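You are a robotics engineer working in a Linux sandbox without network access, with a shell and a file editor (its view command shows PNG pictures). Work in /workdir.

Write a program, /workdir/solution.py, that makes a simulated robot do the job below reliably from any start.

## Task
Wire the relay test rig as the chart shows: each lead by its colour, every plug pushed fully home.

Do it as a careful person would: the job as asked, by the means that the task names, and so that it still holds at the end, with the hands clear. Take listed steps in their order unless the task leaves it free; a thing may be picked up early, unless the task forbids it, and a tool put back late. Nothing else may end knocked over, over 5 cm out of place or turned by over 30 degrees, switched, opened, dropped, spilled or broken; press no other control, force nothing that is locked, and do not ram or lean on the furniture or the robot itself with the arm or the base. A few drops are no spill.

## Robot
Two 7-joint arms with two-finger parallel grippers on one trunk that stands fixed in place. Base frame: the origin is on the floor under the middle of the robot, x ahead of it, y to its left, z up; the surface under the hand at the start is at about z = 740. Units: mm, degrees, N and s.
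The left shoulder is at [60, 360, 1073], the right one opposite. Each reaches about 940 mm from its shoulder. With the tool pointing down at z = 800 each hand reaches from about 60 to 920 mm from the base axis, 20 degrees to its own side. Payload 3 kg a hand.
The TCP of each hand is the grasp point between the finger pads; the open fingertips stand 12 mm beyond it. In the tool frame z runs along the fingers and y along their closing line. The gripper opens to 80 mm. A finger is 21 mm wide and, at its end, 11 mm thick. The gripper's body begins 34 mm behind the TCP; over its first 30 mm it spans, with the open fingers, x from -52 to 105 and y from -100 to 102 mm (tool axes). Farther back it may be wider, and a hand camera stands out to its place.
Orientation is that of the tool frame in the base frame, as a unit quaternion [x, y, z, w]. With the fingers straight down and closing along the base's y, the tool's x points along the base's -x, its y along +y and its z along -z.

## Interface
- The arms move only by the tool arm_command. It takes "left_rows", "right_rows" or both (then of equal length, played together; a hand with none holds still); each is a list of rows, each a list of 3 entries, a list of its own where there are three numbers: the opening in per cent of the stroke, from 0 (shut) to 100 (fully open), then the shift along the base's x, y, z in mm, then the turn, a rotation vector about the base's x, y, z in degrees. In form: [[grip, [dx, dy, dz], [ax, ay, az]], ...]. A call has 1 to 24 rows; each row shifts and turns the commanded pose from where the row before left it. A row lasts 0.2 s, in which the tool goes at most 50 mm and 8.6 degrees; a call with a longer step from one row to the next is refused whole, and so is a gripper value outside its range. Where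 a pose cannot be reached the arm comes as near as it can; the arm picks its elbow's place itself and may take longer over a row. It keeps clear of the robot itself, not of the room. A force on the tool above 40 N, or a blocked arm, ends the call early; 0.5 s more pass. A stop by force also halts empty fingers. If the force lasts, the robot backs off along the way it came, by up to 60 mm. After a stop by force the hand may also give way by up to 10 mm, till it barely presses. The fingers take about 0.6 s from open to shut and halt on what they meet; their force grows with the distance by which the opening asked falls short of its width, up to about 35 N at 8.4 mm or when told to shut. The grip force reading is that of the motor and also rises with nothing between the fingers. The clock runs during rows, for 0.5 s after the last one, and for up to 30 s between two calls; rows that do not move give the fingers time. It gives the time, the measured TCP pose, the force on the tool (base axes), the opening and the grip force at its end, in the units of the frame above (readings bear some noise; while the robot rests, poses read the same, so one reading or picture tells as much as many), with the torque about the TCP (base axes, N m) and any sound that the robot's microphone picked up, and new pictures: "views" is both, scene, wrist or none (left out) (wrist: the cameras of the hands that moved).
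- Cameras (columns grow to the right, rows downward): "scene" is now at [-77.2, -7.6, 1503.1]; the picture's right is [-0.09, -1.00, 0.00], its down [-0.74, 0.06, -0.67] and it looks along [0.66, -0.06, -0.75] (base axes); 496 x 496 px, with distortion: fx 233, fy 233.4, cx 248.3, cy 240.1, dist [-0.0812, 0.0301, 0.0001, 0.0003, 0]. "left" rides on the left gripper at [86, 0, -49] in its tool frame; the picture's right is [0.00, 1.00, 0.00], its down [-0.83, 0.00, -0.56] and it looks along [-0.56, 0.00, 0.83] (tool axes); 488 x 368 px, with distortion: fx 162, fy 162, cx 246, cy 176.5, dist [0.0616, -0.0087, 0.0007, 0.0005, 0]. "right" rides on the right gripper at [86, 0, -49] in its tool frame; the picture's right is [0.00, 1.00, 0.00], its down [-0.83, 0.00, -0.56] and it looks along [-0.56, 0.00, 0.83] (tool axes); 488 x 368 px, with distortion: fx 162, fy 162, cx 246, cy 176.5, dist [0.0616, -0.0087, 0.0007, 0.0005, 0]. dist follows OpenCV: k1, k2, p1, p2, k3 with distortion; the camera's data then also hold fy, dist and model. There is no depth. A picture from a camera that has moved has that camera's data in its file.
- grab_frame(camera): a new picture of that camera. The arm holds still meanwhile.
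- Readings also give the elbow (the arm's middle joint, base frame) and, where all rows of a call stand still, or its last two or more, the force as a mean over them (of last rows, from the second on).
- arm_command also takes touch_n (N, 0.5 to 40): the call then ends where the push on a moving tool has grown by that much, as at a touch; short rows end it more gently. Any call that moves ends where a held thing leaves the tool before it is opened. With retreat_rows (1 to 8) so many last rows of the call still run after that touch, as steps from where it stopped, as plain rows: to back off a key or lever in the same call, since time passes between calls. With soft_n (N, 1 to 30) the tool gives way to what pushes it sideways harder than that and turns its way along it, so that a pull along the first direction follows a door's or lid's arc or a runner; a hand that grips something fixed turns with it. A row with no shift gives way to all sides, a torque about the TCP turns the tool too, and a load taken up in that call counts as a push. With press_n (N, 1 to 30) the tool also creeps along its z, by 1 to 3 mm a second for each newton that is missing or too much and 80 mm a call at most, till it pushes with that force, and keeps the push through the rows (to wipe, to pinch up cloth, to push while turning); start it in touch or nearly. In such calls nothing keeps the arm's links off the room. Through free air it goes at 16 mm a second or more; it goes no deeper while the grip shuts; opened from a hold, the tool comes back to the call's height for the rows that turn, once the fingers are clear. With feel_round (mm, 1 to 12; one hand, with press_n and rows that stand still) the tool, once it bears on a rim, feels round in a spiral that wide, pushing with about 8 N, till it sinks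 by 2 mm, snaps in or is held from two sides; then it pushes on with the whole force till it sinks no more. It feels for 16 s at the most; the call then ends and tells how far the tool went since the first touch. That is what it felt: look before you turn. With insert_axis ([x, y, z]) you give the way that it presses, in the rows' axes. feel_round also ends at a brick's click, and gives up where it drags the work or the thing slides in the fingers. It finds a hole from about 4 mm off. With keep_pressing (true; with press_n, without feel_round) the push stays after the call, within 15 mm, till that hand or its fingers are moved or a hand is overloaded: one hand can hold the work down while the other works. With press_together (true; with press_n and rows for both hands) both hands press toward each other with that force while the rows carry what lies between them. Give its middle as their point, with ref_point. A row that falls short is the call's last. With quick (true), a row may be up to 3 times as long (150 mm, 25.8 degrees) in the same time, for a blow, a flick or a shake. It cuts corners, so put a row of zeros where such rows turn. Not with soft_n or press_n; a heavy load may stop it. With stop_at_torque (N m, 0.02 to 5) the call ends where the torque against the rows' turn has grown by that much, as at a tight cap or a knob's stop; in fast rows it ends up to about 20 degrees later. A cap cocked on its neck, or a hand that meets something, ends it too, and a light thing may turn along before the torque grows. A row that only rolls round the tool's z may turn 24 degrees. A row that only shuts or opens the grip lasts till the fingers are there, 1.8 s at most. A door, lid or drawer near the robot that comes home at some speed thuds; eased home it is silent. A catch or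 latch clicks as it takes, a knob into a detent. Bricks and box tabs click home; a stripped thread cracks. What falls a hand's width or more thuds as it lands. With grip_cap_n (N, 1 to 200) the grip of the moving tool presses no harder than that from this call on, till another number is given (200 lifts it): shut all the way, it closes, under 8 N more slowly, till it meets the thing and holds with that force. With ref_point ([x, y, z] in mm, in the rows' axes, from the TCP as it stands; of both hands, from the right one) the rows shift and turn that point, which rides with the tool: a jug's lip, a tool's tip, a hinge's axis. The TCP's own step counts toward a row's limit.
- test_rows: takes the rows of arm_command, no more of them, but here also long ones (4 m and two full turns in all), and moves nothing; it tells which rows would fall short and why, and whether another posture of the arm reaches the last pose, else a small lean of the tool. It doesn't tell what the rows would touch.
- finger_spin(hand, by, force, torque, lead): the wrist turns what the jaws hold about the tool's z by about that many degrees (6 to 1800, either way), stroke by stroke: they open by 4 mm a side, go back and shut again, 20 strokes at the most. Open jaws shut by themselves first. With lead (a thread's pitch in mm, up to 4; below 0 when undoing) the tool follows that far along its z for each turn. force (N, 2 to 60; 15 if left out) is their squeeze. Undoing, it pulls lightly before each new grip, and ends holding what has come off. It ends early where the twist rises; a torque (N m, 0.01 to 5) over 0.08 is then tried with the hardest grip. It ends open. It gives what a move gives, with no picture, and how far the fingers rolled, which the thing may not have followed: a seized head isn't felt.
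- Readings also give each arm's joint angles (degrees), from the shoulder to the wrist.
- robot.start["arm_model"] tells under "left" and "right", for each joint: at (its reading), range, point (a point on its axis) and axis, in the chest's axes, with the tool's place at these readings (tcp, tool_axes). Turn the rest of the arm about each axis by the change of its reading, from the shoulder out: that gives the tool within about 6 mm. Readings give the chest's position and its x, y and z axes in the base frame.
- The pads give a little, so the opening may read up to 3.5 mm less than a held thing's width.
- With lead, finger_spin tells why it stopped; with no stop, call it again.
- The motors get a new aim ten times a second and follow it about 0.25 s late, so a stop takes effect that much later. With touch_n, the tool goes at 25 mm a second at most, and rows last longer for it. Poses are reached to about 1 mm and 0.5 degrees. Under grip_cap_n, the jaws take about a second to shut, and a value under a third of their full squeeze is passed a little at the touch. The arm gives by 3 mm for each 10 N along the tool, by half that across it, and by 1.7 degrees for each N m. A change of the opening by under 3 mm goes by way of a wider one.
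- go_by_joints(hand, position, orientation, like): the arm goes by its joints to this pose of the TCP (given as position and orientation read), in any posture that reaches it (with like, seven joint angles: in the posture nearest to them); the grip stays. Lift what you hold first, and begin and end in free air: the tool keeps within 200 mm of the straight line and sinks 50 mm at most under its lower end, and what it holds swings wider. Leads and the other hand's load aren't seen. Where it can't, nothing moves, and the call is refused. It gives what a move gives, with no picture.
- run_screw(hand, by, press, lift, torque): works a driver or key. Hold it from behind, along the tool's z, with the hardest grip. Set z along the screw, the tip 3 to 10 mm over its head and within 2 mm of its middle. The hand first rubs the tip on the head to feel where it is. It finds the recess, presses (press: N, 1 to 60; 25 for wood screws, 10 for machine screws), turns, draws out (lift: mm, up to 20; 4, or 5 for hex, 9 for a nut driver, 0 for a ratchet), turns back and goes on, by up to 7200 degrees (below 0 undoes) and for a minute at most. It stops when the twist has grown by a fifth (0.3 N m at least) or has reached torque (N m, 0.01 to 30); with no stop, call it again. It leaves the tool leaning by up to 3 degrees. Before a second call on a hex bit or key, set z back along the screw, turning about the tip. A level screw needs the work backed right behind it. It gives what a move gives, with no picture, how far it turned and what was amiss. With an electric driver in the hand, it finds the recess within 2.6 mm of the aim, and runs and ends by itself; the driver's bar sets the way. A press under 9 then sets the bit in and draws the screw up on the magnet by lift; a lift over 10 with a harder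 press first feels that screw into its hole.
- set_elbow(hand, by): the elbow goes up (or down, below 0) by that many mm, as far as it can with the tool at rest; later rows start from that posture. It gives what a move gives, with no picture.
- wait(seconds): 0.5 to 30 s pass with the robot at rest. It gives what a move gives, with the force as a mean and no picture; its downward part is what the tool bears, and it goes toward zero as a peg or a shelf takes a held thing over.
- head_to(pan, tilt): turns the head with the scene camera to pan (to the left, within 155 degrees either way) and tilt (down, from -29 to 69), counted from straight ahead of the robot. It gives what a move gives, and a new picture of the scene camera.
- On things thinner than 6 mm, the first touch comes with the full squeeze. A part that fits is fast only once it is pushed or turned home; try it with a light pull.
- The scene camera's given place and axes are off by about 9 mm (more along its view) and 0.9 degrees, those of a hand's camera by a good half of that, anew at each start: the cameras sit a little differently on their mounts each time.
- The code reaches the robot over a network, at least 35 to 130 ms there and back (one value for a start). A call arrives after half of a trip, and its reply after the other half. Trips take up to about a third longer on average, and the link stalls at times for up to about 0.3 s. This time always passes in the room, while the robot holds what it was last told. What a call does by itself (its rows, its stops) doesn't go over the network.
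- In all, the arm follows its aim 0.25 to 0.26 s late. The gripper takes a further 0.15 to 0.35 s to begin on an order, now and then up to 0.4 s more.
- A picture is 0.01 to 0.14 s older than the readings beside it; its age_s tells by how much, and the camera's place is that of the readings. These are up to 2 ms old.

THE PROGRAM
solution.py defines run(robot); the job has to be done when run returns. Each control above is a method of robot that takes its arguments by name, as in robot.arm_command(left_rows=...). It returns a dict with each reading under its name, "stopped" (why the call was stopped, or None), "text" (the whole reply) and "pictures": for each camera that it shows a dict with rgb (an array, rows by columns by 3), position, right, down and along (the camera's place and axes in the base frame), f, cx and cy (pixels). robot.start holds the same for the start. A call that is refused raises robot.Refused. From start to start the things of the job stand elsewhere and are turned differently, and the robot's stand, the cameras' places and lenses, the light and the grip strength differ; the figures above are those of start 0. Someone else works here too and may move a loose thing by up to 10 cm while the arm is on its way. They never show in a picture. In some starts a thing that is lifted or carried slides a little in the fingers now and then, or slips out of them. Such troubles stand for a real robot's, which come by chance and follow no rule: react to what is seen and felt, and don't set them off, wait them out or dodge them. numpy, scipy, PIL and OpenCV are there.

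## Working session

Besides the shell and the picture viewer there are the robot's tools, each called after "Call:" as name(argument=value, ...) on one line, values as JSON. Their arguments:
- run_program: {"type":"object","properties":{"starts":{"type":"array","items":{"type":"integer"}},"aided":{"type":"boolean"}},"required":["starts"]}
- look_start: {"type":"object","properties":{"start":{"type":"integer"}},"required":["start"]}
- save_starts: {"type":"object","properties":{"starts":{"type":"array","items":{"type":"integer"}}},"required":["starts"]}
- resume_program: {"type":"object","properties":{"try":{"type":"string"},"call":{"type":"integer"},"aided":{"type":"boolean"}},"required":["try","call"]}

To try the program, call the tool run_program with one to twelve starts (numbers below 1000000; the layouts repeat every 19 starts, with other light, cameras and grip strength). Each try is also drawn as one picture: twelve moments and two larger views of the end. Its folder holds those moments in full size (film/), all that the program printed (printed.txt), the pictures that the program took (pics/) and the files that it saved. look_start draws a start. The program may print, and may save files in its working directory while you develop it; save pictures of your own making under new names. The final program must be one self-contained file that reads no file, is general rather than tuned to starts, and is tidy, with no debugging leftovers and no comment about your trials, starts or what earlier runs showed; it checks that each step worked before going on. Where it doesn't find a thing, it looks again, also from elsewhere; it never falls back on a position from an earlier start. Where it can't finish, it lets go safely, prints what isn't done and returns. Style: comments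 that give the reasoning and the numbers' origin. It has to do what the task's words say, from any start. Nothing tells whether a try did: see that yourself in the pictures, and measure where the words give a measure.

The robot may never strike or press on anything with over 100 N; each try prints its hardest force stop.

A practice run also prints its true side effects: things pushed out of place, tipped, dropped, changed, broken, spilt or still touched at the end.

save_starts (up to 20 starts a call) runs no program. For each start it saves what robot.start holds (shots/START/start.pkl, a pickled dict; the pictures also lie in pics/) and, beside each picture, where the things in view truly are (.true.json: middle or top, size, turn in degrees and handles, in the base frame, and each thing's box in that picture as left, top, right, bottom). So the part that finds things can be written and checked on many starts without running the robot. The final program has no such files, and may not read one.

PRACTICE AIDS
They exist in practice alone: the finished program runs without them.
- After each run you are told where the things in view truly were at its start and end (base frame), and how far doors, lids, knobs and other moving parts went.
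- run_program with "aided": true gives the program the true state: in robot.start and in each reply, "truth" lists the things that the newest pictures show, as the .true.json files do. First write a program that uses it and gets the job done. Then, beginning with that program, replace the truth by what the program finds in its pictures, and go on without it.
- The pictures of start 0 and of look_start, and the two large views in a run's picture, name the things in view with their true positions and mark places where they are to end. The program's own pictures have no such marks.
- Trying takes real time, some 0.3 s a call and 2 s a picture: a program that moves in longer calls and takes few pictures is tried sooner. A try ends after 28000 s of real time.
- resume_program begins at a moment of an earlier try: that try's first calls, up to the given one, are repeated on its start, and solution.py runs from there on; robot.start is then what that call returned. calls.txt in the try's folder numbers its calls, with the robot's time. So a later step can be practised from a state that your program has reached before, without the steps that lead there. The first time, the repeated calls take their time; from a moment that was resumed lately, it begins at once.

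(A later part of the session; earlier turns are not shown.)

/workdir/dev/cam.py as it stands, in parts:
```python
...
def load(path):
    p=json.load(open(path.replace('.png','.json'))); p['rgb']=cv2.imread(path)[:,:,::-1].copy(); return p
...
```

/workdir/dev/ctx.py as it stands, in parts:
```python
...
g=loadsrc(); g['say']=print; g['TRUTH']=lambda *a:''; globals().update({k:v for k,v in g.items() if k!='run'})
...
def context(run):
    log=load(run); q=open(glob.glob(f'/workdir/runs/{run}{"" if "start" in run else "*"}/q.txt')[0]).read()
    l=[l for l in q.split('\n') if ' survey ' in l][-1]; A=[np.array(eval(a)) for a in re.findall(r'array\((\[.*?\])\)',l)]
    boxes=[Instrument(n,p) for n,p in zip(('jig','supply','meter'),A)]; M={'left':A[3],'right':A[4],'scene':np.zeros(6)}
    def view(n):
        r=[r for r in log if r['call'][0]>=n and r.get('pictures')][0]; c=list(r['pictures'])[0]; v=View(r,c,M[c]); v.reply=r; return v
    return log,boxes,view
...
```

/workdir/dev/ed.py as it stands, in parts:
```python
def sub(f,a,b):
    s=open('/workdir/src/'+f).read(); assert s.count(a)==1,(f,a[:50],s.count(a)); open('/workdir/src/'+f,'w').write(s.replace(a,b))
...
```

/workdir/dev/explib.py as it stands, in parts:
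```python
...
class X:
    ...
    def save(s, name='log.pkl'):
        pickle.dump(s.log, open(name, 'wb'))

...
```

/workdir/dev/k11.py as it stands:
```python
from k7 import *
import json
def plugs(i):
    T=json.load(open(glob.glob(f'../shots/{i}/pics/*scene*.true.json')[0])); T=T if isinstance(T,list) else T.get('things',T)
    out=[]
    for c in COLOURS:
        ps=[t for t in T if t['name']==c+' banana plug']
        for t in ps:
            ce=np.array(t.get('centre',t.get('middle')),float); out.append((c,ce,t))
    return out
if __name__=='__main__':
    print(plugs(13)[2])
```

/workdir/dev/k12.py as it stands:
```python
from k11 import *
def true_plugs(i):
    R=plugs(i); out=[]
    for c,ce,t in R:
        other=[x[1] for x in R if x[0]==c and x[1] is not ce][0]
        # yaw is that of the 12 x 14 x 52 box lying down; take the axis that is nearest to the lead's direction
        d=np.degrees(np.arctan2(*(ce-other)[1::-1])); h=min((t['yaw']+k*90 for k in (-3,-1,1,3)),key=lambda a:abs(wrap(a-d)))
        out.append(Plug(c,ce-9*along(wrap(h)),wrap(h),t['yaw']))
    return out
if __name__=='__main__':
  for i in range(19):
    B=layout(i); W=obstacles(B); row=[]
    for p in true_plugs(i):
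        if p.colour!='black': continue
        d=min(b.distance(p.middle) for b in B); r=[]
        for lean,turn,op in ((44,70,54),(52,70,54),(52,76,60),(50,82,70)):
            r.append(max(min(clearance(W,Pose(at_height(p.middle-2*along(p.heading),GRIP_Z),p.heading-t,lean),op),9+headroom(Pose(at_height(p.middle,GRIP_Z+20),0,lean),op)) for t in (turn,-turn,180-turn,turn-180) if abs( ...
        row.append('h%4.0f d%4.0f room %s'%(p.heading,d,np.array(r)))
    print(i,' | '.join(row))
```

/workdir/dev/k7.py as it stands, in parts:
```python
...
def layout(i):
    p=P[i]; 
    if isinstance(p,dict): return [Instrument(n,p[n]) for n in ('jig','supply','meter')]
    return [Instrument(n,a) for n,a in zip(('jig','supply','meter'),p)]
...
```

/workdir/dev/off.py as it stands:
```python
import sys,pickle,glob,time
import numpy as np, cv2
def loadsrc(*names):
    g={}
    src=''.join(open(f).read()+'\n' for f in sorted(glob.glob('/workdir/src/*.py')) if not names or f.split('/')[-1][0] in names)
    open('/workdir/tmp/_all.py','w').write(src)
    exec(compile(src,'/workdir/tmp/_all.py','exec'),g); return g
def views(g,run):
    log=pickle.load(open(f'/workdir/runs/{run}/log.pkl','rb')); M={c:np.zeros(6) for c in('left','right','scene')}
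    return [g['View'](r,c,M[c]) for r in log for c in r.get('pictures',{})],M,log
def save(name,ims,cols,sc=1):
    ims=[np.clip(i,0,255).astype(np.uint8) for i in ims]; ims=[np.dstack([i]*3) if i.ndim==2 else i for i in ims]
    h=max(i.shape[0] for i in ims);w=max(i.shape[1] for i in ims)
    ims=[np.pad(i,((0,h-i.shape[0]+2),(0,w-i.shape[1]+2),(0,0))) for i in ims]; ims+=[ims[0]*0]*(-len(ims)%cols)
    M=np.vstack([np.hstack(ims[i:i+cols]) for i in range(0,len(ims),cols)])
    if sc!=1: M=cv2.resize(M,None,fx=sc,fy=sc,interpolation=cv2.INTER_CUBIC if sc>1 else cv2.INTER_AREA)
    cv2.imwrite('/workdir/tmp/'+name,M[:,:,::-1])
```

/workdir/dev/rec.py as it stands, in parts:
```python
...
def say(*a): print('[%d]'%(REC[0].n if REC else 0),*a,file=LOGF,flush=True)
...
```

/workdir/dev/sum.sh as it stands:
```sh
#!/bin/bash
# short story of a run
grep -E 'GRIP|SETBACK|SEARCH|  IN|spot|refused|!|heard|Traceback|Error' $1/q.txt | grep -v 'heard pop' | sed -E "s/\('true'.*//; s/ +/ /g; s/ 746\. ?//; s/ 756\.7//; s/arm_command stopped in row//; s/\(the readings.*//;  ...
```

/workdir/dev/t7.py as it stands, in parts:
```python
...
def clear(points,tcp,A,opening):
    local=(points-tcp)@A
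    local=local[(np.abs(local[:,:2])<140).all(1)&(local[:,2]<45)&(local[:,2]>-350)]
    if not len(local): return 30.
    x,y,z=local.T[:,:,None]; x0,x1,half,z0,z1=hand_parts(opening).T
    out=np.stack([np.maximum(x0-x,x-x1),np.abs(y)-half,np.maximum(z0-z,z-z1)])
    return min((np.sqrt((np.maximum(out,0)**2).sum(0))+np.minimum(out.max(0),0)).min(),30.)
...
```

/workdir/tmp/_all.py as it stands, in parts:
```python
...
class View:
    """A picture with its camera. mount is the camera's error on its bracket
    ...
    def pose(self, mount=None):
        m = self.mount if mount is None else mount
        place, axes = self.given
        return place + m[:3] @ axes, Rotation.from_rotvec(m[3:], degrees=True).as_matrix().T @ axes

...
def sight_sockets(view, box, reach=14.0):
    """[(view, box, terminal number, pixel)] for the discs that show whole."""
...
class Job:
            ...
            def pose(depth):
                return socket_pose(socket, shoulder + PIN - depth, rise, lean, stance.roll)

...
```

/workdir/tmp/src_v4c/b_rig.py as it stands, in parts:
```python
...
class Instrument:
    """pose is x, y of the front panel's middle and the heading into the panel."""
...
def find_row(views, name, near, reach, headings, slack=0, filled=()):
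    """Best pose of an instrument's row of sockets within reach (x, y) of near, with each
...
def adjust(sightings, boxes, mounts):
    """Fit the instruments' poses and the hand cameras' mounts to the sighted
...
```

```bash
cd /workdir; grep -vE 'ranked|hidden|  way|leg|pushed|sighted' runs/034_start256/q.txt | head -12 | cut -c1-420; cd dev; python3 -c "
from k12 import *
print([b.pose for b in layout(9)])"; cd ..; dev/sum.sh runs/034_start256 140; ls runs/034_start256
```

```text
[2]     jump [ 460.  710. 1080.] 80.0 [-13.1  -8.6 -18.  133.  -57.7  53.5 -75.8] 0.10 0.88
[9]     jump [ 460. -710. 1080.] -80.0 [-11.8  -8.3 -19.1 133.  -57.9  53.5 -75.1] 0.10 0.88
[45] jig [524.6 -32.    5. ] [2.6 3.  3.2 2.3 1.2 1.4]
[45] supply [512.8 201.    2.5] [1.5 2.6 1.1]
[45] meter [ 442.8 -207.   -20. ] [2.4 0.9 3.1]
[45] survey [22, 16] median 0.11 max 0.26 [array([518.9, -34.4,   4.5]), array([518.9, 199.1,   2.8]), array([ 434.3, -221.1,  -20.3])] [array([ 2.1,  2. , -9.1, -0.1,  0.5,  0. ]), array([-2.8,  1.7, 17.9,  0.1, -0.2,  0.7])]
[48] {'green': [('supply', 0), ('jig', 0)], 'black': [('supply', 1), ('jig', 2)], 'red': [('supply', 2), ('jig', 1)], 'yellow': [('jig', 4), ('meter', 2)], 'blue': [('jig', 5), ('meter', 1)]}
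[48] 88 GRIP stow red [288.  161.1 746. ] 89 left 0 44 jig 1
[57]   down [ 1.1 -0.4  0.3] [ 0.1  0.6 -0.5]
[58]   shut 13.2 21.0 [ 0.7 -0.4 -0.4] [ 1.1 -0.4  0.3]
[78]   carried True [ -52.    81.7   61.4   80.2 -126.1   49.7  -92.6] 13.2
[97] 59 GRIP stow blue [354.4 159.3 746. ] 86 right 0 44 jig 5
[array([519., -34.,   4.]), array([519., 200.,   3.]), array([ 544., -261.,  -13.])]

[48] stow red [288 161] 89 L 0 44 jig 1
[97] stow blue [354 159] 86 R 0 44 jig 5
[160] stow yellow [382 298] 95 R 0 44 jig 4
[221] fetch green [446 124] 91 L 110 44 jig 0
[261] stow green [341 57] 128 L 0 41 jig 0
[314] fetch black [460 250] 92 L 70 44 jig 2
[346] plug black [320 117] 130 L 0 44 jig 2 IN True 
[394] plug black [341 265] 65 R 0 44 supply 1 IN True 
[428] plug yellow [ 407 -469] 178 R 0 44 jig 4 IN True 
[481] fetch yellow [ 360 -421] -77 R -110 44 meter 2 SB
[495] fetch yellow [ 359 -421] -77 R 110 44 meter 2
[521] plug yellow [ 278 -396] -73 L 0 44 meter 2 !R SB
[554] plug yellow [ 278 -394] -72 L 0 44 meter 2 !R SB
[588] fetch yellow [ 277 -395] -73 R 110 44 meter 2
[617] plug yellow [ 311 -411] -70 L 0 44 meter 2 SB
[672] plug yellow [ 319 -239] -9 L 0 44 meter 2 IN True 
[712] plug green [850 489] 31 L 0 44 jig 0 IN True 
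[773] plug green [362 370] 75 R 0 44 supply 0 IN True 
[813] plug blue [ 852 -562] -30 R 0 44 jig 5 IN True 
[884] fetch blue [ 367 -447] -75 R -110 50 meter 1
[933] plug blue [ 421 -435] -64 R 0 44 meter 1 IN True 
[986] plug red [851 525] 30 L 0 44 jig 1 IN True 
[1045] plug red [357 337] 73 R 0 44 supply 2 IN True 
calls.txt
film
film.png
log.pkl
pics
printed.txt
q.txt
solution.py
```

```bash
cd /workdir/dev; cat pic.py; python3 - <<'EOF'
from ctx import *
log,boxes,view=context('034_start256')
ns=[r['call'][0] for r in log if r.get('pictures')][:9]; print(ns)
ims=[]
for n in ns[:8]:
    v=view(n); im=np.ascontiguousarray(v.rgb.astype(np.uint8))
    S=[s for b in boxes for s in sight_sockets(v,b)]
    print(n,v.camera,v.tcp,[(s[1].name[0],s[2]) for s in S])
    for s in S: cv2.circle(im,tuple(int(round(x)) for x in s[3]),7,{'j':(255,0,255),'s':(0,200,255),'m':(255,0,0)}[s[1].name[0]],1)
    ims.append(im)
save('a.png',ims,3,1)
EOF
```

```text
# pic.py run scale cols [crop] n1 n2 ... : pictures at (or first after) my call numbers
import sys,pickle,glob,numpy as np,cv2
from off import save
def load(run): return pickle.load(open(glob.glob(f'/workdir/runs/{run}{"" if "start" in run else "*"}/log.pkl')[0],'rb'))
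if __name__=='__main__':
    log=load(sys.argv[1]); sc=float(sys.argv[2]); cols=int(sys.argv[3]); a=sys.argv[4:]; crop=a[0]=='crop'; a=a[crop:]; ims=[]
    for n in a:
        r=[r for r in log if r['call'][0]>=int(n) and r.get('pictures')][0]
        for c,p in r['pictures'].items():
            im=np.array(p['rgb']); im=im[140:340,150:340] if crop else im; im=np.ascontiguousarray(im)
            cv2.putText(im,'%d %s'%(r['call'][0],c[0]),(3,12),0,0.45,(255,0,0),1); ims.append(im)
    save('a.png',ims,cols,sc)
[18, 21, 24, 28, 36, 39, 42, 45, 48]
18 right [ 371.5 -270.9  900.2] []
21 right [ 342.7 -143.1  900.5] [('j', 3), ('j', 4), ('j', 5)]
24 right [340.6  -1.8 901.2] [('j', 0), ('j', 1), ('j', 2), ('j', 3), ('j', 4), ('j', 5)]
28 right [373.3 -31.5 899. ] [('j', 0), ('j', 1), ('j', 2), ('j', 3), ('j', 4), ('j', 5), ('s', 0), ('s', 1), ('s', 2)]
36 left [371.  248.  898.8] [('s', 0), ('s', 1)]
39 left [342.4 118.6 901.4] [('j', 0), ('s', 0), ('s', 1), ('s', 2)]
42 left [341.7 -22.2 900.6] [('j', 0), ('j', 1), ('j', 2), ('j', 3), ('j', 4), ('j', 5), ('s', 1), ('s', 2)]
45 left [373.    7.8 899.2] [('j', 0), ('j', 1), ('j', 2), ('j', 3), ('j', 4), ('j', 5), ('s', 1), ('s', 2)]
```

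View /workdir/tmp/a.png

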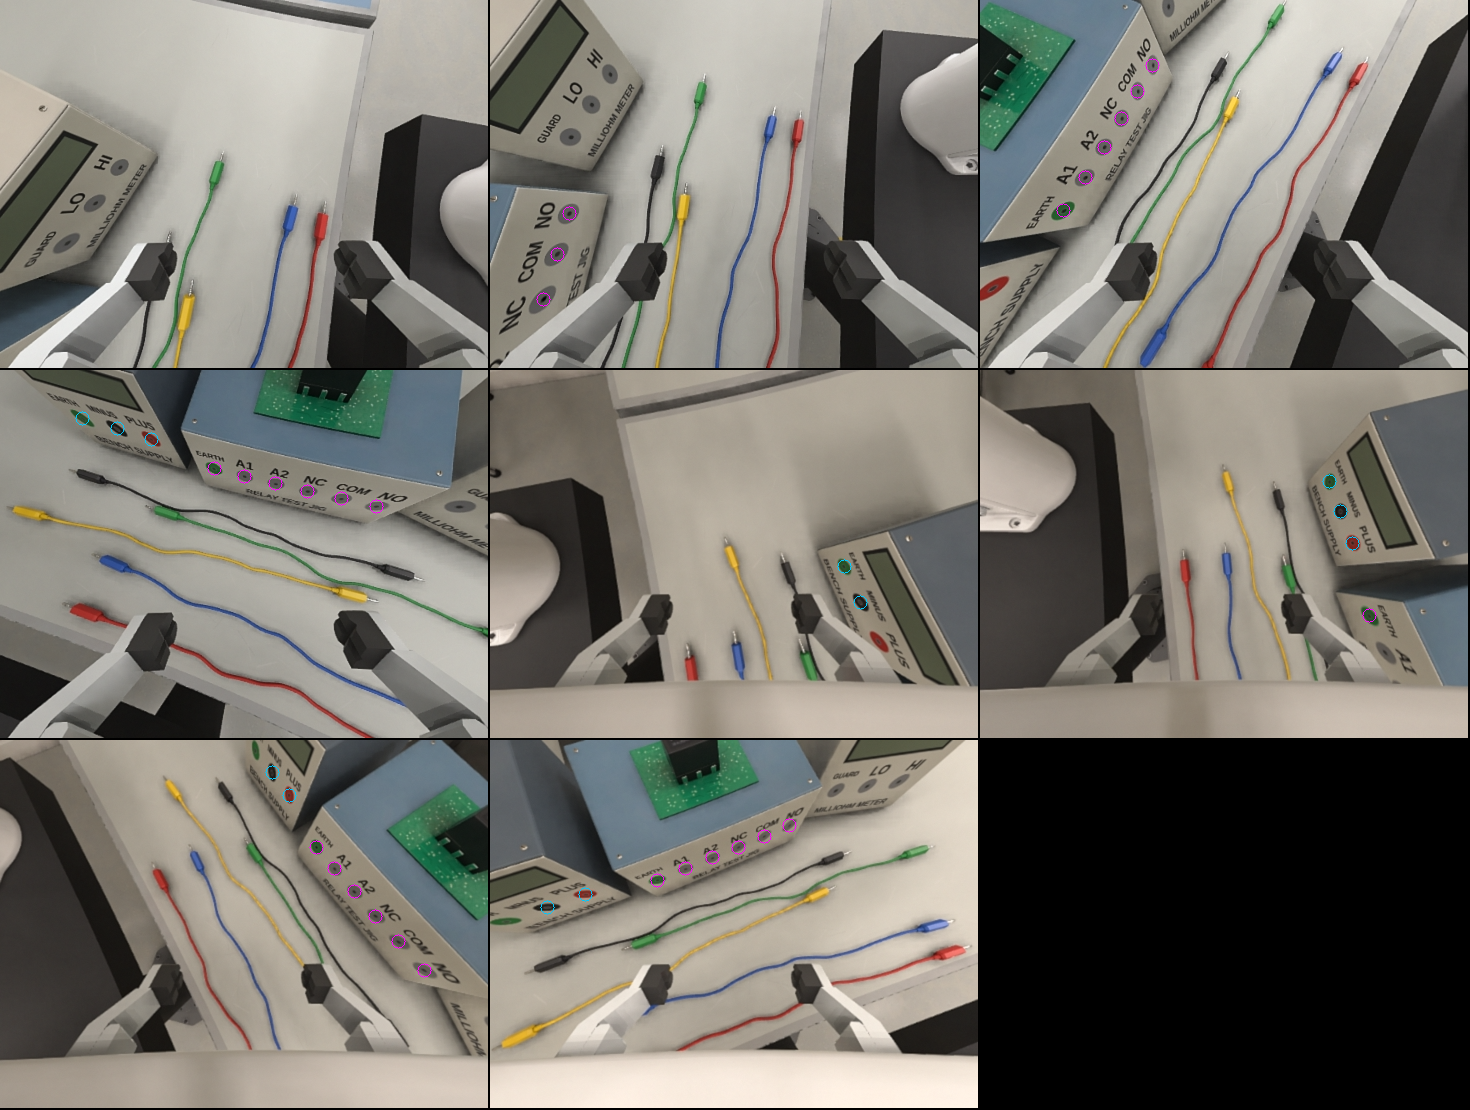

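```bash
cd /workdir/dev; cat >> ../src/b_rig.py <<'EOF'


def locate(views, front, reach, mounts):
    """The three instruments and the sightings of their discs, or None. The jig comes first: its long
    row tells how the cameras sit, and only then do the views agree on the two short rows."""
    boxes = []
    for mount in mounts.values():
        mount[:] = 0.0
    # The supply stands about 240 mm to the left of the jig, the meter as far to its right.
    for name, dy in (('jig', 0), ('supply', 240), ('meter', -240)):
        near = boxes[0].pose[:2] + (0, dy) if boxes else front
        boxes.append(Instrument(name, find_row(views, name, near, reach, np.arange(-35, 36, 2.5), 1 if boxes else 2)[0]))
        for _ in range(2):
            sightings = [s for view in views for box in boxes for s in sight_sockets(view, box)]
            if not sightings:
                return None
            misses = adjust(sightings, boxes, mounts)
        # Plugs on the table may look like a row of discs from one side, but not from two.
        good = [k for (_, box, k, _), miss in zip(sightings, misses) if box is boxes[-1] and miss < 1.0]
        say(name, boxes[-1].pose, np.bincount(good), np.percentile(misses, 80))
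        if (np.bincount(good) > 1).sum() < len(boxes[-1].terminals) - 1 or np.percentile(misses, 80) > 1.0:
            return None
    return boxes, sightings
EOF
cat > t41.py <<'EOF'
from ctx import *
import os
from multiprocessing import Pool
from k12 import layout
from scipy.spatial.transform import Rotation
def one(a):
    run,seed=a
    log=load(run); M={'left':np.zeros(6),'right':np.zeros(6)}
    R=[r for r in log if r.get('pictures') and 'scene' not in r['pictures']][:8]
    R=[r for r in R if r[list(r['pictures'])[0]+'_position'][2]<1000]
    rng=np.random.default_rng(seed)
    T=layout(int(run.split('start')[1])%19); out=[]
    g['say']=lambda *a: out.append(a[2])
    V=[View(r,c,M[c]) for r in R for c in r['pictures']]
    if seed:
        # replace the real mount error by a big random one
        locate(V,T[0].pose[:2],np.array([80.,70.]),M); out.clear()
        for c in M:
            e=rng.normal(size=6)*(4,4,9,.6,.6,.6)*1.6
            for v in V:
                if v.camera==c:
                    p,ax=v.pose(); ax=Rotation.from_rotvec(e[3:],degrees=True).as_matrix()@ax; v.given=(p-e[:3]@ax,ax)
    t=time.time(); res=locate(V,T[0].pose[:2]+rng.normal(size=2)*15,np.array([80.,70.]),M)
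    if not res: return run,seed,'FAIL',out,M
    return run,seed,np.abs([b.pose-x.pose for b,x in zip(res[0],T)]).max(0),[sum(o) for o in out],[min(o) for o in out],[round(m[2]) for m in M.values()],'%.0fs'%(time.time()-t)
if __name__=='__main__':
    runs=[d.split('/')[-2] for d in sorted(glob.glob('/workdir/runs/*/log.pkl'))]
    with Pool(os.cpu_count()) as P:
        for r in P.imap(one,[(r,s and s*100+i) for s in map(int,sys.argv[1:]) for i,r in enumerate(runs)]): print(*r,flush=True)
EOF
nproc; free -g | head -2; timeout 570 python3 t41.py 0
```

```text
2
               total        used        free      shared  buff/cache   available
Mem:               3           0           3           0           0           3
003_start0 0 FAIL [array([1, 2, 2, 2, 1])] {'left': array([ 1., -1., -5.,  0.,  1., -1.]), 'right': array([0., 0., 0., 0., 0., 0.])}multiprocessing.pool.RemoteTraceback: 
"""
Traceback (most recent call last):
  File "/workdir/dev/t41.py", line 23, in one
    t=time.time(); res=locate(V,T[0].pose[:2]+rng.normal(size=2)*15,np.array([80.,70.]),M)
                       ~~~~~~^^^^^^^^^^^^^^^^^^^^^^^^^^^^^^^^^^^^^^^^^^^^^^^^^^^^^^^^^^^^^
  File "/workdir/tmp/_all.py", line 323, in locate
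    boxes.append(Instrument(name, find_row(views, name, near, reach, np.arange(-35, 36, 2.5), 1 if boxes else 2)[0]))
                                  ~~~~~~~~^^^^^^^^^^^^^^^^^^^^^^^^^^^^^^^^^^^^^^^^^^^^^^^^^^^^^^^^^^^^^^^^^^^^^^
  File "/workdir/tmp/_all.py", line 245, in find_row
    parts = np.array([maps[colour][i + di:len(xs) - i + di, j + dj:len(ys) - j + dj]
                      ~~~~^^^^^^^^
KeyError: 'green'
"""

The above exception was the direct cause of the following exception:

Traceback (most recent call last):
  File "/workdir/dev/t41.py", line 29, in <module>
    for r in P.imap(one,[(r,s and s*100+i) for s in map(int,sys.argv[1:]) for i,r in enumerate(runs)]): print(*r,flush=True)
             ~~~~~~^^^^^^^^^^^^^^^^^^^^^^^^^^^^^^^^^^^^^^^^^^^^^^^^^^^^^^^^^^^^^^^^^^^^^^^^^^^^^^^^^^^
KeyError: 'green'
```

```bash
cd /workdir/dev; sed -i "s#runs/\*/log.pkl#runs/03[2-9]*/log.pkl#" t41.py; ls ../runs/03[2-9]*/log.pkl | wc -l; export OMP_NUM_THREADS=1; timeout 570 python3 t41.py 0 1 2>&1 | cut -c1-200
```

```text
20
032_start142 0 [0. 1. 0.] [28, 12, 12] [4, 3, 3] [3, 10] 9s
032_start201 0 [1. 0. 0.] [27, 13, 12] [4, 3, 3] [-6, 6] 9s
032_start208 0 [0. 1. 0.] [27, 12, 12] [4, 3, 3] [-5, -2] 9s
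032_start217 0 [1. 1. 0.] [28, 10, 11] [4, 2, 3] [-2, -1] 9s
033_start228 0 [0. 1. 0.] [28, 11, 11] [4, 2, 3] [0, 3] 9s
033_start229 0 FAIL [array([3, 3, 3, 3, 2, 3]), array([2, 3, 4]), array([2, 1, 1])] {'left': array([ 5.,  4.,  4.,  0., -1.,  0.]), 'right': array([ 1., -1.,  8., -0., -0.,  0.])}
033_start231 0 [1. 0. 0.] [28, 12, 11] [4, 3, 3] [5, 11] 9s
033_start232 0 [1. 1. 0.] [28, 13, 10] [4, 3, 2] [-6, -8] 9s
033_start236 0 [1. 1. 0.] [27, 7, 11] [4, 2, 3] [3, 0] 8s
033_start239 0 [0. 1. 0.] [28, 11, 13] [4, 3, 3] [9, -11] 9s
033_start242 0 [0. 0. 0.] [26, 7, 12] [4, 2, 3] [-2, -1] 9s
033_start245 0 FAIL [array([3, 2, 2, 2, 2, 3]), array([1, 1, 1])] {'left': array([-2.,  4.,  2., -0., -0.,  0.]), 'right': array([-2., -2., -5., -0., -0., -1.])}
034_start250 0 [1. 1. 0.] [25, 11, 12] [3, 2, 3] [9, -6] 9s
034_start254 0 [0. 1. 0.] [27, 11, 10] [4, 3, 2] [7, 7] 9s
034_start255 0 [1. 0. 0.] [28, 9, 13] [4, 2, 4] [-14, -2] 9s
034_start256 0 [0. 1. 0.] [27, 12, 10] [4, 3, 3] [-9, 18] 9s
034_start258 0 [1. 1. 0.] [28, 12, 12] [4, 3, 3] [-7, 9] 10s
034_start261 0 [0. 1. 0.] [27, 10, 11] [4, 2, 3] [1, 6] 11s
034_start263 0 [1. 1. 0.] [26, 13, 11] [4, 4, 3] [0, 10] 10s
034_start264 0 [1. 0. 0.] [28, 9, 12] [4, 2, 4] [5, -1] 10s
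032_start142 100 FAIL [array([0, 0, 0, 1])] {'left': array([-0., -0.,  0.,  0., -0., -0.]), 'right': array([0., 0., 0., 0., 0., 0.])}
032_start201 101 FAIL [array([3, 3, 2, 2, 3, 3]), array([2, 4, 4]), array([1, 1, 1])] {'left': array([ -5., -13.,   9.,   1.,  -0.,   0.]), 'right': array([ -0.,   0., -32.,   0.,  -0.,  -1.])}
032_start208 102 FAIL [array([0, 0, 0, 0, 1])] {'left': array([ 0., -0.,  0., -0.,  0., -0.]), 'right': array([-0.,  0.,  0., -0., -0., -0.])}
032_start217 103 [1. 1. 0.] [26, 10, 11] [3, 2, 3] [9, -30] 8s
033_start228 104 [0. 1. 0.] [28, 11, 11] [4, 2, 3] [-9, -4] 9s
033_start229 105 FAIL [array([3, 3, 3, 3, 2, 3]), array([2, 3, 4]), array([2, 1, 1])] {'left': array([-0.,  8., 29., -0., -0.,  1.]), 'right': array([ 1.,  5., 23.,  0.,  1., -2.])}
033_start231 106 [1. 0. 0.] [28, 12, 11] [4, 3, 3] [7, -3] 10s
033_start232 107 FAIL [array([2, 2, 3, 2, 2])] {'left': array([ 56., -49., -21.,  -6.,  -8.,   6.]), 'right': array([ -2., -33.,   2.,  -4.,  -1.,   0.])}
033_start236 108 FAIL [array([1, 3, 3, 3, 3, 1])] {'left': array([-11.,  -1.,  28.,  -0.,  -0.,  -3.]), 'right': array([-5., 27.,  7.,  2., -1., -3.])}
033_start239 109 [0. 1. 0.] [28, 11, 13] [4, 3, 3] [0, -3] 9s
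033_start242 110 [0. 0. 0.] [25, 8, 12] [3, 2, 3] [18, 27] 9s
033_start245 111 FAIL [array([3, 2, 2, 2, 2, 3]), array([1, 1, 1])] {'left': array([-2.,  4.,  2., -0., -0.,  0.]), 'right': array([  3.,   5., -11.,  -1.,   1.,  -1.])}
034_start250 112 [1. 1. 0.] [25, 11, 12] [3, 2, 3] [-8, -5] 9s
034_start254 113 [0. 1. 0.] [27, 11, 10] [4, 3, 2] [-1, -9] 9s
034_start255 114 [1. 0. 0.] [28, 9, 13] [4, 2, 4] [-13, -4] 8s
034_start256 115 [0. 1. 0.] [27, 12, 10] [4, 3, 3] [-10, -10] 9s
034_start258 116 [1. 1. 0.] [17, 7, 12] [2, 2, 3] [14, -11] 9s
034_start261 117 [0. 1. 0.] [27, 10, 11] [4, 2, 3] [-19, -11] 7s
034_start263 118 [1. 1. 0.] [26, 13, 11] [4, 4, 3] [2, 12] 8s
034_start264 119 [1. 0. 0.] [28, 9, 12] [4, 2, 4] [-12, 10] 7s
```

```bash
cd /workdir/dev; cat > p41.py <<'EOF'
from ed import *
sub('b_rig.py', '''    boxes = []
    for mount in mounts.values():
        mount[:] = 0.0
''', '''    boxes, headings = [], np.arange(-35, 36, 2.5)
    for camera, mount in mounts.items():
        own, scores = [view for view in views if view.camera == camera], {}
        for shift in (0, -9, 9, -18, 18, -27, 27):      # a camera sits least surely along its view
            mount[:] = 0, 0, shift, 0, 0, 0
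            scores[shift] = find_row(own, 'jig', front, reach, headings, 1)[1].sum() - abs(shift) / 20 if own else 0
        mount[2] = max(scores, key=scores.get)
''')
sub('b_rig.py', "reach, np.arange(-35, 36, 2.5), 1 if boxes else 2)", "reach, headings, 1 if boxes else 2)")
EOF
python3 p41.py; grep -n -E 'survey|jig \[|jump|travel|leg' ../runs/033_start229/q.txt | head -20 | cut -c1-200; export OMP_NUM_THREADS=1; timeout 570 python3 t41.py 1 2 2>&1 | cut -c1-200
```

```text
1:[2]     jump [ 460.  710. 1080.] 80.0 [ -9.   -9.  -21.8 133.3 -58.8  54.  -74.8] 0.10 0.88
2:[2]     leg 1 0.10 [ 458.3  710.8 1080.5] [ -9.   -9.  -21.8 133.3 -58.8  54.  -74.8]
3:[9]     jump [ 460. -710. 1080.] -80.0 [ -7.7  -9.  -22.8 133.4 -59.   54.3 -74.3] 0.10 0.88
4:[9]     leg 1 0.10 [ 459.  -709.3 1079.3] [ -7.7  -9.  -22.8 133.4 -59.   54.3 -74.3]
5:[45] jig [668.6 -22.    5. ] [4. 4. 4. 4. 4. 5.]
8:[45] survey 30 median 0.10 max 0.23 [array([665.7, -23.5,   5.4]), array([643.4, 209.5,  12. ]), array([ 639.1, -254.7,   -2.3])] [array([ 5.2,  4.2,  4.4,  0.2, -0.5,  0.3]), array([ 1.5, -1.3,  8.
032_start142 100 [0. 1. 0.] [28, 12, 12] [4, 3, 3] [11, 11] 16s
032_start201 101 FAIL [array([2, 2, 3, 3, 3, 3]), array([1, 2, 2])] {'left': array([28., 13., -4., -0., -4.,  2.]), 'right': array([11.,  5., 10.,  0., -1.,  1.])}
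032_start208 102 [0. 1. 0.] [16, 12, 12] [2, 3, 3] [14, -28] 15s
032_start217 103 [1. 1. 0.] [28, 10, 11] [4, 2, 3] [9, -30] 16s
033_start228 104 [0. 1. 0.] [28, 11, 11] [4, 2, 3] [-9, -4] 21s
033_start229 105 FAIL [array([3, 3, 3, 3, 2, 3]), array([2, 3, 4]), array([2, 1, 1])] {'left': array([-0.,  8., 29., -0., -0.,  1.]), 'right': array([ 1.,  5., 23.,  0.,  1., -2.])}
033_start231 106 [1. 0. 0.] [28, 12, 11] [4, 3, 3] [7, -3] 19s
033_start232 107 FAIL [array([2, 2, 3, 3, 3, 3]), array([1, 1, 1])] {'left': array([13.,  6., -2., -1.,  0.,  3.]), 'right': array([-4., 10., -6., -1.,  2.,  1.])}
033_start236 108 FAIL [array([2, 3, 3, 2, 2, 2])] {'left': array([-1.,  2., 35.,  1., -1., -3.]), 'right': array([-5., 27.,  6.,  2., -0., -1.])}
033_start239 109 FAIL [array([2, 3, 3, 2, 3, 3]), array([1, 1, 2])] {'left': array([ 7.,  8.,  1., -1.,  0.,  0.]), 'right': array([-2., -0., -3.,  0.,  0., -1.])}
033_start242 110 [0. 0. 0.] [25, 8, 12] [3, 2, 3] [18, 27] 22s
033_start245 111 FAIL [array([3, 2, 2, 2, 2, 3]), array([1, 1, 1])] {'left': array([-2.,  4.,  2., -0., -0.,  0.]), 'right': array([  3.,   5., -11.,  -1.,   1.,  -1.])}
034_start250 112 [1. 1. 0.] [25, 11, 12] [3, 2, 3] [-8, -5] 21s
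034_start254 113 [0. 1. 0.] [27, 11, 10] [4, 3, 2] [-1, -9] 21s
034_start255 114 [1. 0. 0.] [28, 9, 13] [4, 2, 4] [-13, -4] 20s
034_start256 115 [0. 1. 0.] [27, 12, 10] [4, 3, 3] [-10, -10] 21s
034_start258 116 [1. 1. 0.] [28, 12, 12] [4, 3, 3] [14, -11] 20s
034_start261 117 [0. 1. 0.] [27, 10, 11] [4, 2, 3] [-19, -11] 20s
034_start263 118 [1. 1. 0.] [26, 13, 11] [4, 4, 3] [2, 12] 21s
034_start264 119 [1. 0. 0.] [28, 9, 12] [4, 2, 4] [-12, 10] 21s
032_start142 200 [0. 1. 0.] [28, 12, 12] [4, 3, 3] [-7, -11] 22s
032_start201 201 [1. 0. 0.] [27, 13, 12] [4, 3, 3] [-30, 4] 22s
032_start208 202 [0. 1. 0.] [27, 12, 12] [4, 3, 3] [-16, 20] 20s
032_start217 203 [1. 1. 0.] [28, 10, 11] [4, 2, 3] [14, -12] 21s
033_start228 204 [0. 1. 0.] [15, 9, 11] [2, 2, 3] [32, -28] 23s
033_start229 205 FAIL [array([3, 3, 3, 3, 2, 3]), array([2, 3, 4]), array([2, 1, 1])] {'left': array([-2., 12., 27.,  1.,  0., -0.]), 'right': array([4., 6., 1., 1., 0., 1.])}
033_start231 206 [1. 0. 0.] [28, 12, 11] [4, 3, 3] [20, -1] 19s
033_start232 207 [1. 1. 0.] [28, 13, 10] [4, 3, 2] [2, -7] 19s
```

```bash
cd /workdir/dev; python3 - <<'EOF'
from ctx import *
log,boxes,view=context('033_start229')
ns=[r['call'][0] for r in log if r.get('pictures')][:9]; print(ns)
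ims=[]
for n in ns[:8]:
    v=view(n); im=np.ascontiguousarray(v.rgb.astype(np.uint8))
    S=[s for b in boxes for s in sight_sockets(v,b)]
    print(n,v.camera,v.tcp,[(s[1].name[0],s[2]) for s in S],[find_row([v],b.name,b.pose[:2],14.,[b.heading])[1] for b in boxes[::2]])
    for s in S: cv2.circle(im,tuple(int(round(x)) for x in s[3]),7,{'j':(255,0,255),'s':(0,200,255),'m':(255,0,0)}[s[1].name[0]],1)
    ims.append(im)
save('a.png',ims,3,1)
EOF
```

```text
[18, 21, 24, 27, 36, 39, 42, 45, 48]
18 right [ 572.5 -260.9  900.5] [] [array([0., 0., 0., 0., 0., 0.], dtype=float32), array([0.  , 0.28, 0.21], dtype=float32)]
21 right [ 539.5 -130.8  898. ] [('j', 5), ('m', 0), ('m', 1), ('m', 2)] [array([0., 0., 0., 0., 0., 1.], dtype=float32), array([1., 1., 1.], dtype=float32)]
24 right [541.4  11.8 900. ] [('j', 0), ('j', 1), ('j', 2), ('j', 3), ('j', 4), ('j', 5), ('m', 0)] [array([1., 1., 1., 1., 1., 1.], dtype=float32), array([1.  , 0.87, 0.  ], dtype=float32)]
27 right [573.6 -20.4 902. ] [('s', 2)] [array([1., 1., 1., 1., 1., 1.], dtype=float32), array([-0.5,  0. ,  0. ], dtype=float32)]
36 left [571.5 261.7 901.2] [] [array([0., 0., 0., 0., 0., 0.], dtype=float32), array([0., 0., 0.], dtype=float32)]
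39 left [542.  129.8 897.2] [('s', 0), ('s', 1), ('s', 2)] [array([0., 0., 0., 0., 0., 0.], dtype=float32), array([0., 0., 0.], dtype=float32)]
42 left [541.9 -12.7 899.3] [('j', 0), ('j', 1), ('j', 2), ('j', 3), ('j', 4), ('j', 5), ('s', 0), ('s', 1), ('s', 2)] [array([1., 1., 1., 1., 1., 1.], dtype=float32), array([0., 0., 0.], dtype=float32)]
45 left [571.9  21.8 902.2] [('j', 0), ('j', 1), ('j', 2), ('j', 3), ('s', 1), ('s', 2)] [array([1., 1., 1., 1., 1., 1.], dtype=float32), array([0.61, 0.6 , 0.57], dtype=float32)]
```

View /workdir/tmp/a.png

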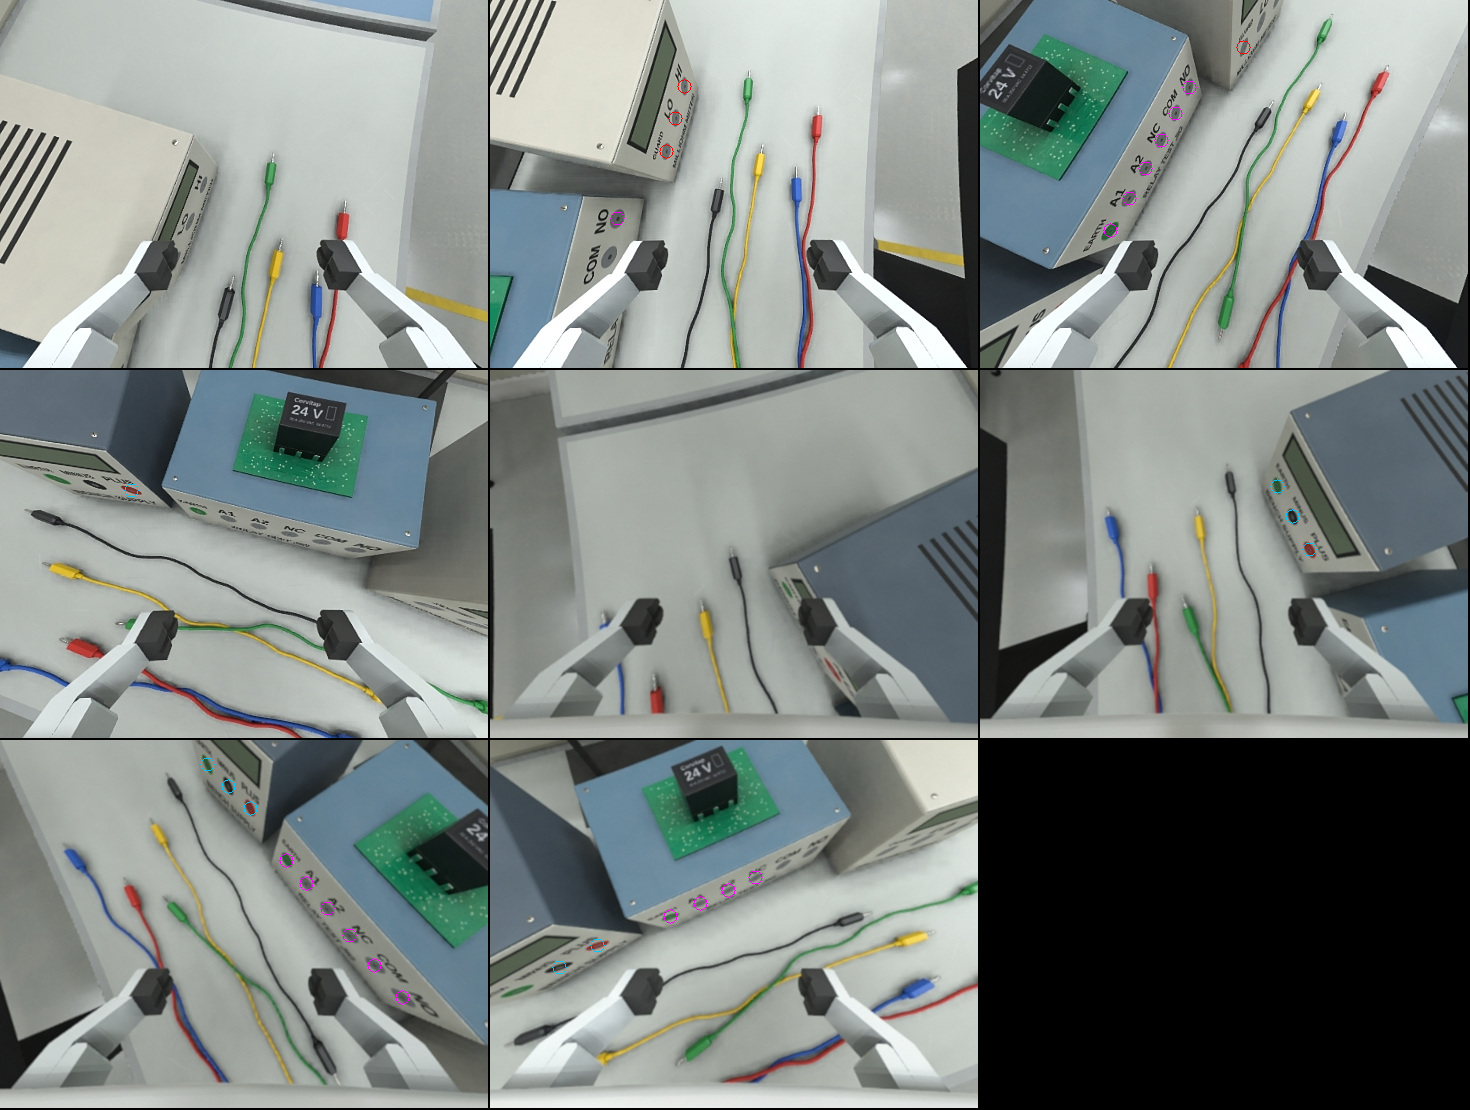

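```bash
cd /workdir/dev; cat > t42.py <<'EOF'
from ctx import *
from k12 import layout
from scipy.spatial.transform import Rotation
for run,seed in (('032_start201',101),('033_start232',107),('033_start239',109),('033_start236',108)):
    log,B,view=context(run); rng=np.random.default_rng(seed)
    V=[view(r['call'][0]) for r in log if r.get('pictures')][:8]
    M={v.camera:v.mount for v in V}; M={c:M[c] for c in ('left','right')}
    for c in M:
        e=rng.normal(size=6)*(4,4,9,.6,.6,.6)*1.6; print(run,c,e)
        for v in V:
            if v.camera==c:
                p,ax=v.pose(); ax=Rotation.from_rotvec(e[3:],degrees=True).as_matrix()@ax; v.given=(p-e[:3]@ax,ax)
    g['say']=lambda *a: print('   ',*a,M)
    print('true',B[0].pose)
    for c in M:
        for dz in (-27,-18,-9,0,9,18,27):
            M[c][:]=0,0,dz,0,0,0; p,e=find_row([v for v in V if v.camera==c],'jig',B[0].pose[:2],np.array([80.,70]),np.arange(-35,36,2.5),1); print('  ',c,dz,p,e.sum().round(1))
    locate(V,B[0].pose[:2],np.array([80.,70.]),M)
EOF
python3 t42.py 2>&1 | cut -c1-220
```

```text
032_start201 left [ -5. -13.   9.   1.  -0.   0.]
032_start201 right [11.  7. 10.  1. -1.  1.]
true [515. -21.   0.]
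   left -27 [445. -91.  -2.] 4.8
   left -18 [443. -45.   0.] 4.1
   left -9 [521. -41.   0.] 4.1
   left 0 [515. -39.  -2.] 6.4
   left 9 [509. -33.   0.] 5.9
   left 18 [507. -35.   0.] 6.7
   left 27 [473.  -5.   0.] 4.2
   right -27 [543. -11.   0.] 3.5
   right -18 [465. -83.   0.] 6.1
   right -9 [463. -91.   0.] 8.4
   right 0 [497.   7.   0.] 6.9
   right 9 [517. -15.   2.] 8.4
   right 18 [513. -15.   2.] 7.8
   right 27 [511. -15.   2.] 4.8
    jig [514. -21.  -0.] [3 3 3 3 3 2] 0.09291881763523077 {'left': array([ -5., -13.,   9.,   1.,  -0.,   0.]), 'right': array([  7.,  10., -73.,  -2.,   0.,   0.])}
    supply [531. 221.   7.] [3 5 5] 0.1860841953924107 {'left': array([ -5., -13.,   9.,   1.,  -0.,   0.]), 'right': array([11.,  7., 10.,  1., -1.,  1.])}
    meter [ 544. -248.   -7.] [4 4 3] 0.22313184689561313 {'left': array([ -5., -13.,   9.,   1.,  -0.,   0.]), 'right': array([11.,  7., 10.,  1., -1.,  1.])}
033_start232 left [  2. -12.  -1.   2.  -1.   1.]
033_start232 right [-4. 10. -6. -1.  2.  1.]
true [575.  31.   1.]
   left -27 [585. -35.   0.] 4.5
   left -18 [579.  11.   0.] 4.9
   left -9 [573.  11.   2.] 6.1
   left 0 [569.  13.   2.] 4.9
   left 9 [563.  15.   2.] 3.5
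   left 18 [521.  27.   2.] 4.4
   left 27 [517.  25.   2.] 3.6
   right -27 [597.  37.   2.] 7.2
   right -18 [591.  35.   2.] 8.8
   right -9 [587.  35.   2.] 8.0
   right 0 [581.  27.   0.] 6.2
   right 9 [575.  23.   0.] 4.2
   right 18 [531.  81.   5.] 2.5
   right 27 [493.  93.  10.] 2.4
    jig [575.  32.   1.] [2 2 3 2 4 3] 0.11556882442723244 {'left': array([12., -2., -3.,  1.,  0.,  7.]), 'right': array([-3., 10., -6., -1.,  1.,  1.])}
    supply [588. 253.   8.] [1 1 1] 0.11577130055213966 {'left': array([11.,  0.,  0.,  0.,  1.,  6.]), 'right': array([-4., 10., -6., -1.,  2.,  1.])}
033_start239 left [ 5.  7.  0. -1.  1.  0.]
033_start239 right [-2. -0. -3.  0.  0. -1.]
true [515. -21.   0.]
   left -27 [535. -19.   0.] 3.6
   left -18 [489.  -1.   0.] 3.1
   left -9 [519.  -7.   0.] 5.5
   left 0 [511.  -5.   0.] 5.5
   left 9 [505.  -3.   0.] 9.7
   left 18 [499.   1.   2.] 8.0
   left 27 [465.   5.   2.] 3.5
   right -27 [527. -15.   2.] 5.7
   right -18 [521. -19.   0.] 9.8
   right -9 [517. -21.   0.] 13.1
   right 0 [511. -25.   0.] 14.0
   right 9 [507. -25.   0.] 12.9
   right 18 [503. -27.  -2.] 5.5
   right 27 [495. -37.  -2.] 3.2
    jig [515. -21.   0.] [5 5 4 4 5 5] 0.1300975703291392 {'left': array([ 6.,  7., -0., -1.,  1.,  0.]), 'right': array([-2., -0., -3.,  0.,  0., -1.])}
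    supply [531. 221.   7.] [3 3 5] 0.14742269282712475 {'left': array([ 5.,  7.,  0., -1.,  1.,  0.]), 'right': array([-2., -0., -3.,  0.,  0., -1.])}
    meter [ 544. -247.   -7.] [5 5 3] 0.2075034324874729 {'left': array([ 5.,  7.,  0., -1.,  1.,  0.]), 'right': array([-1., -0., -3.,  0.,  0., -1.])}
033_start236 left [19.  0. 29. -1.  1.  1.]
033_start236 right [-12.  -2.  10.   2.  -0.   1.]
true [ 552. -114.   -5.]
   left -27 [470. -64.  -5.] 3.2
   left -18 [ 528. -112.   -5.] 3.0
   left -9 [476. -54.  12.] 3.6
   left 0 [ 548. -146.   -5.] 2.5
   left 9 [ 542. -144.   -5.] 5.7
   left 18 [ 542. -102.   -5.] 7.4
   left 27 [ 538. -100.   -5.] 7.0
   right -27 [ 470. -182.   -2.] 6.2
   right -18 [554. -92.  -2.] 4.8
   right -9 [ 552. -130.   -2.] 5.2
   right 0 [ 538. -106.   -5.] 5.1
   right 9 [ 534. -110.   -5.] 5.9
   right 18 [ 526. -112.   -5.] 6.3
   right 27 [ 522. -116.   -5.] 4.3
    jig [ 527. -124.   -1.] [1 2 2 2 2 2] 0.10418610806705447 {'left': array([-1., -2., 33.,  0., -0., -0.]), 'right': array([-5., 26.,  7.,  2., -1., -3.])}
    supply [505. 139.  -3.] [1 2 1] 1.3663468097021645 {'left': array([-30.,  -3.,  45.,   0.,   5.,  -1.]), 'right': array([-9., 35., 10.,  4.,  0., -1.])}
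```

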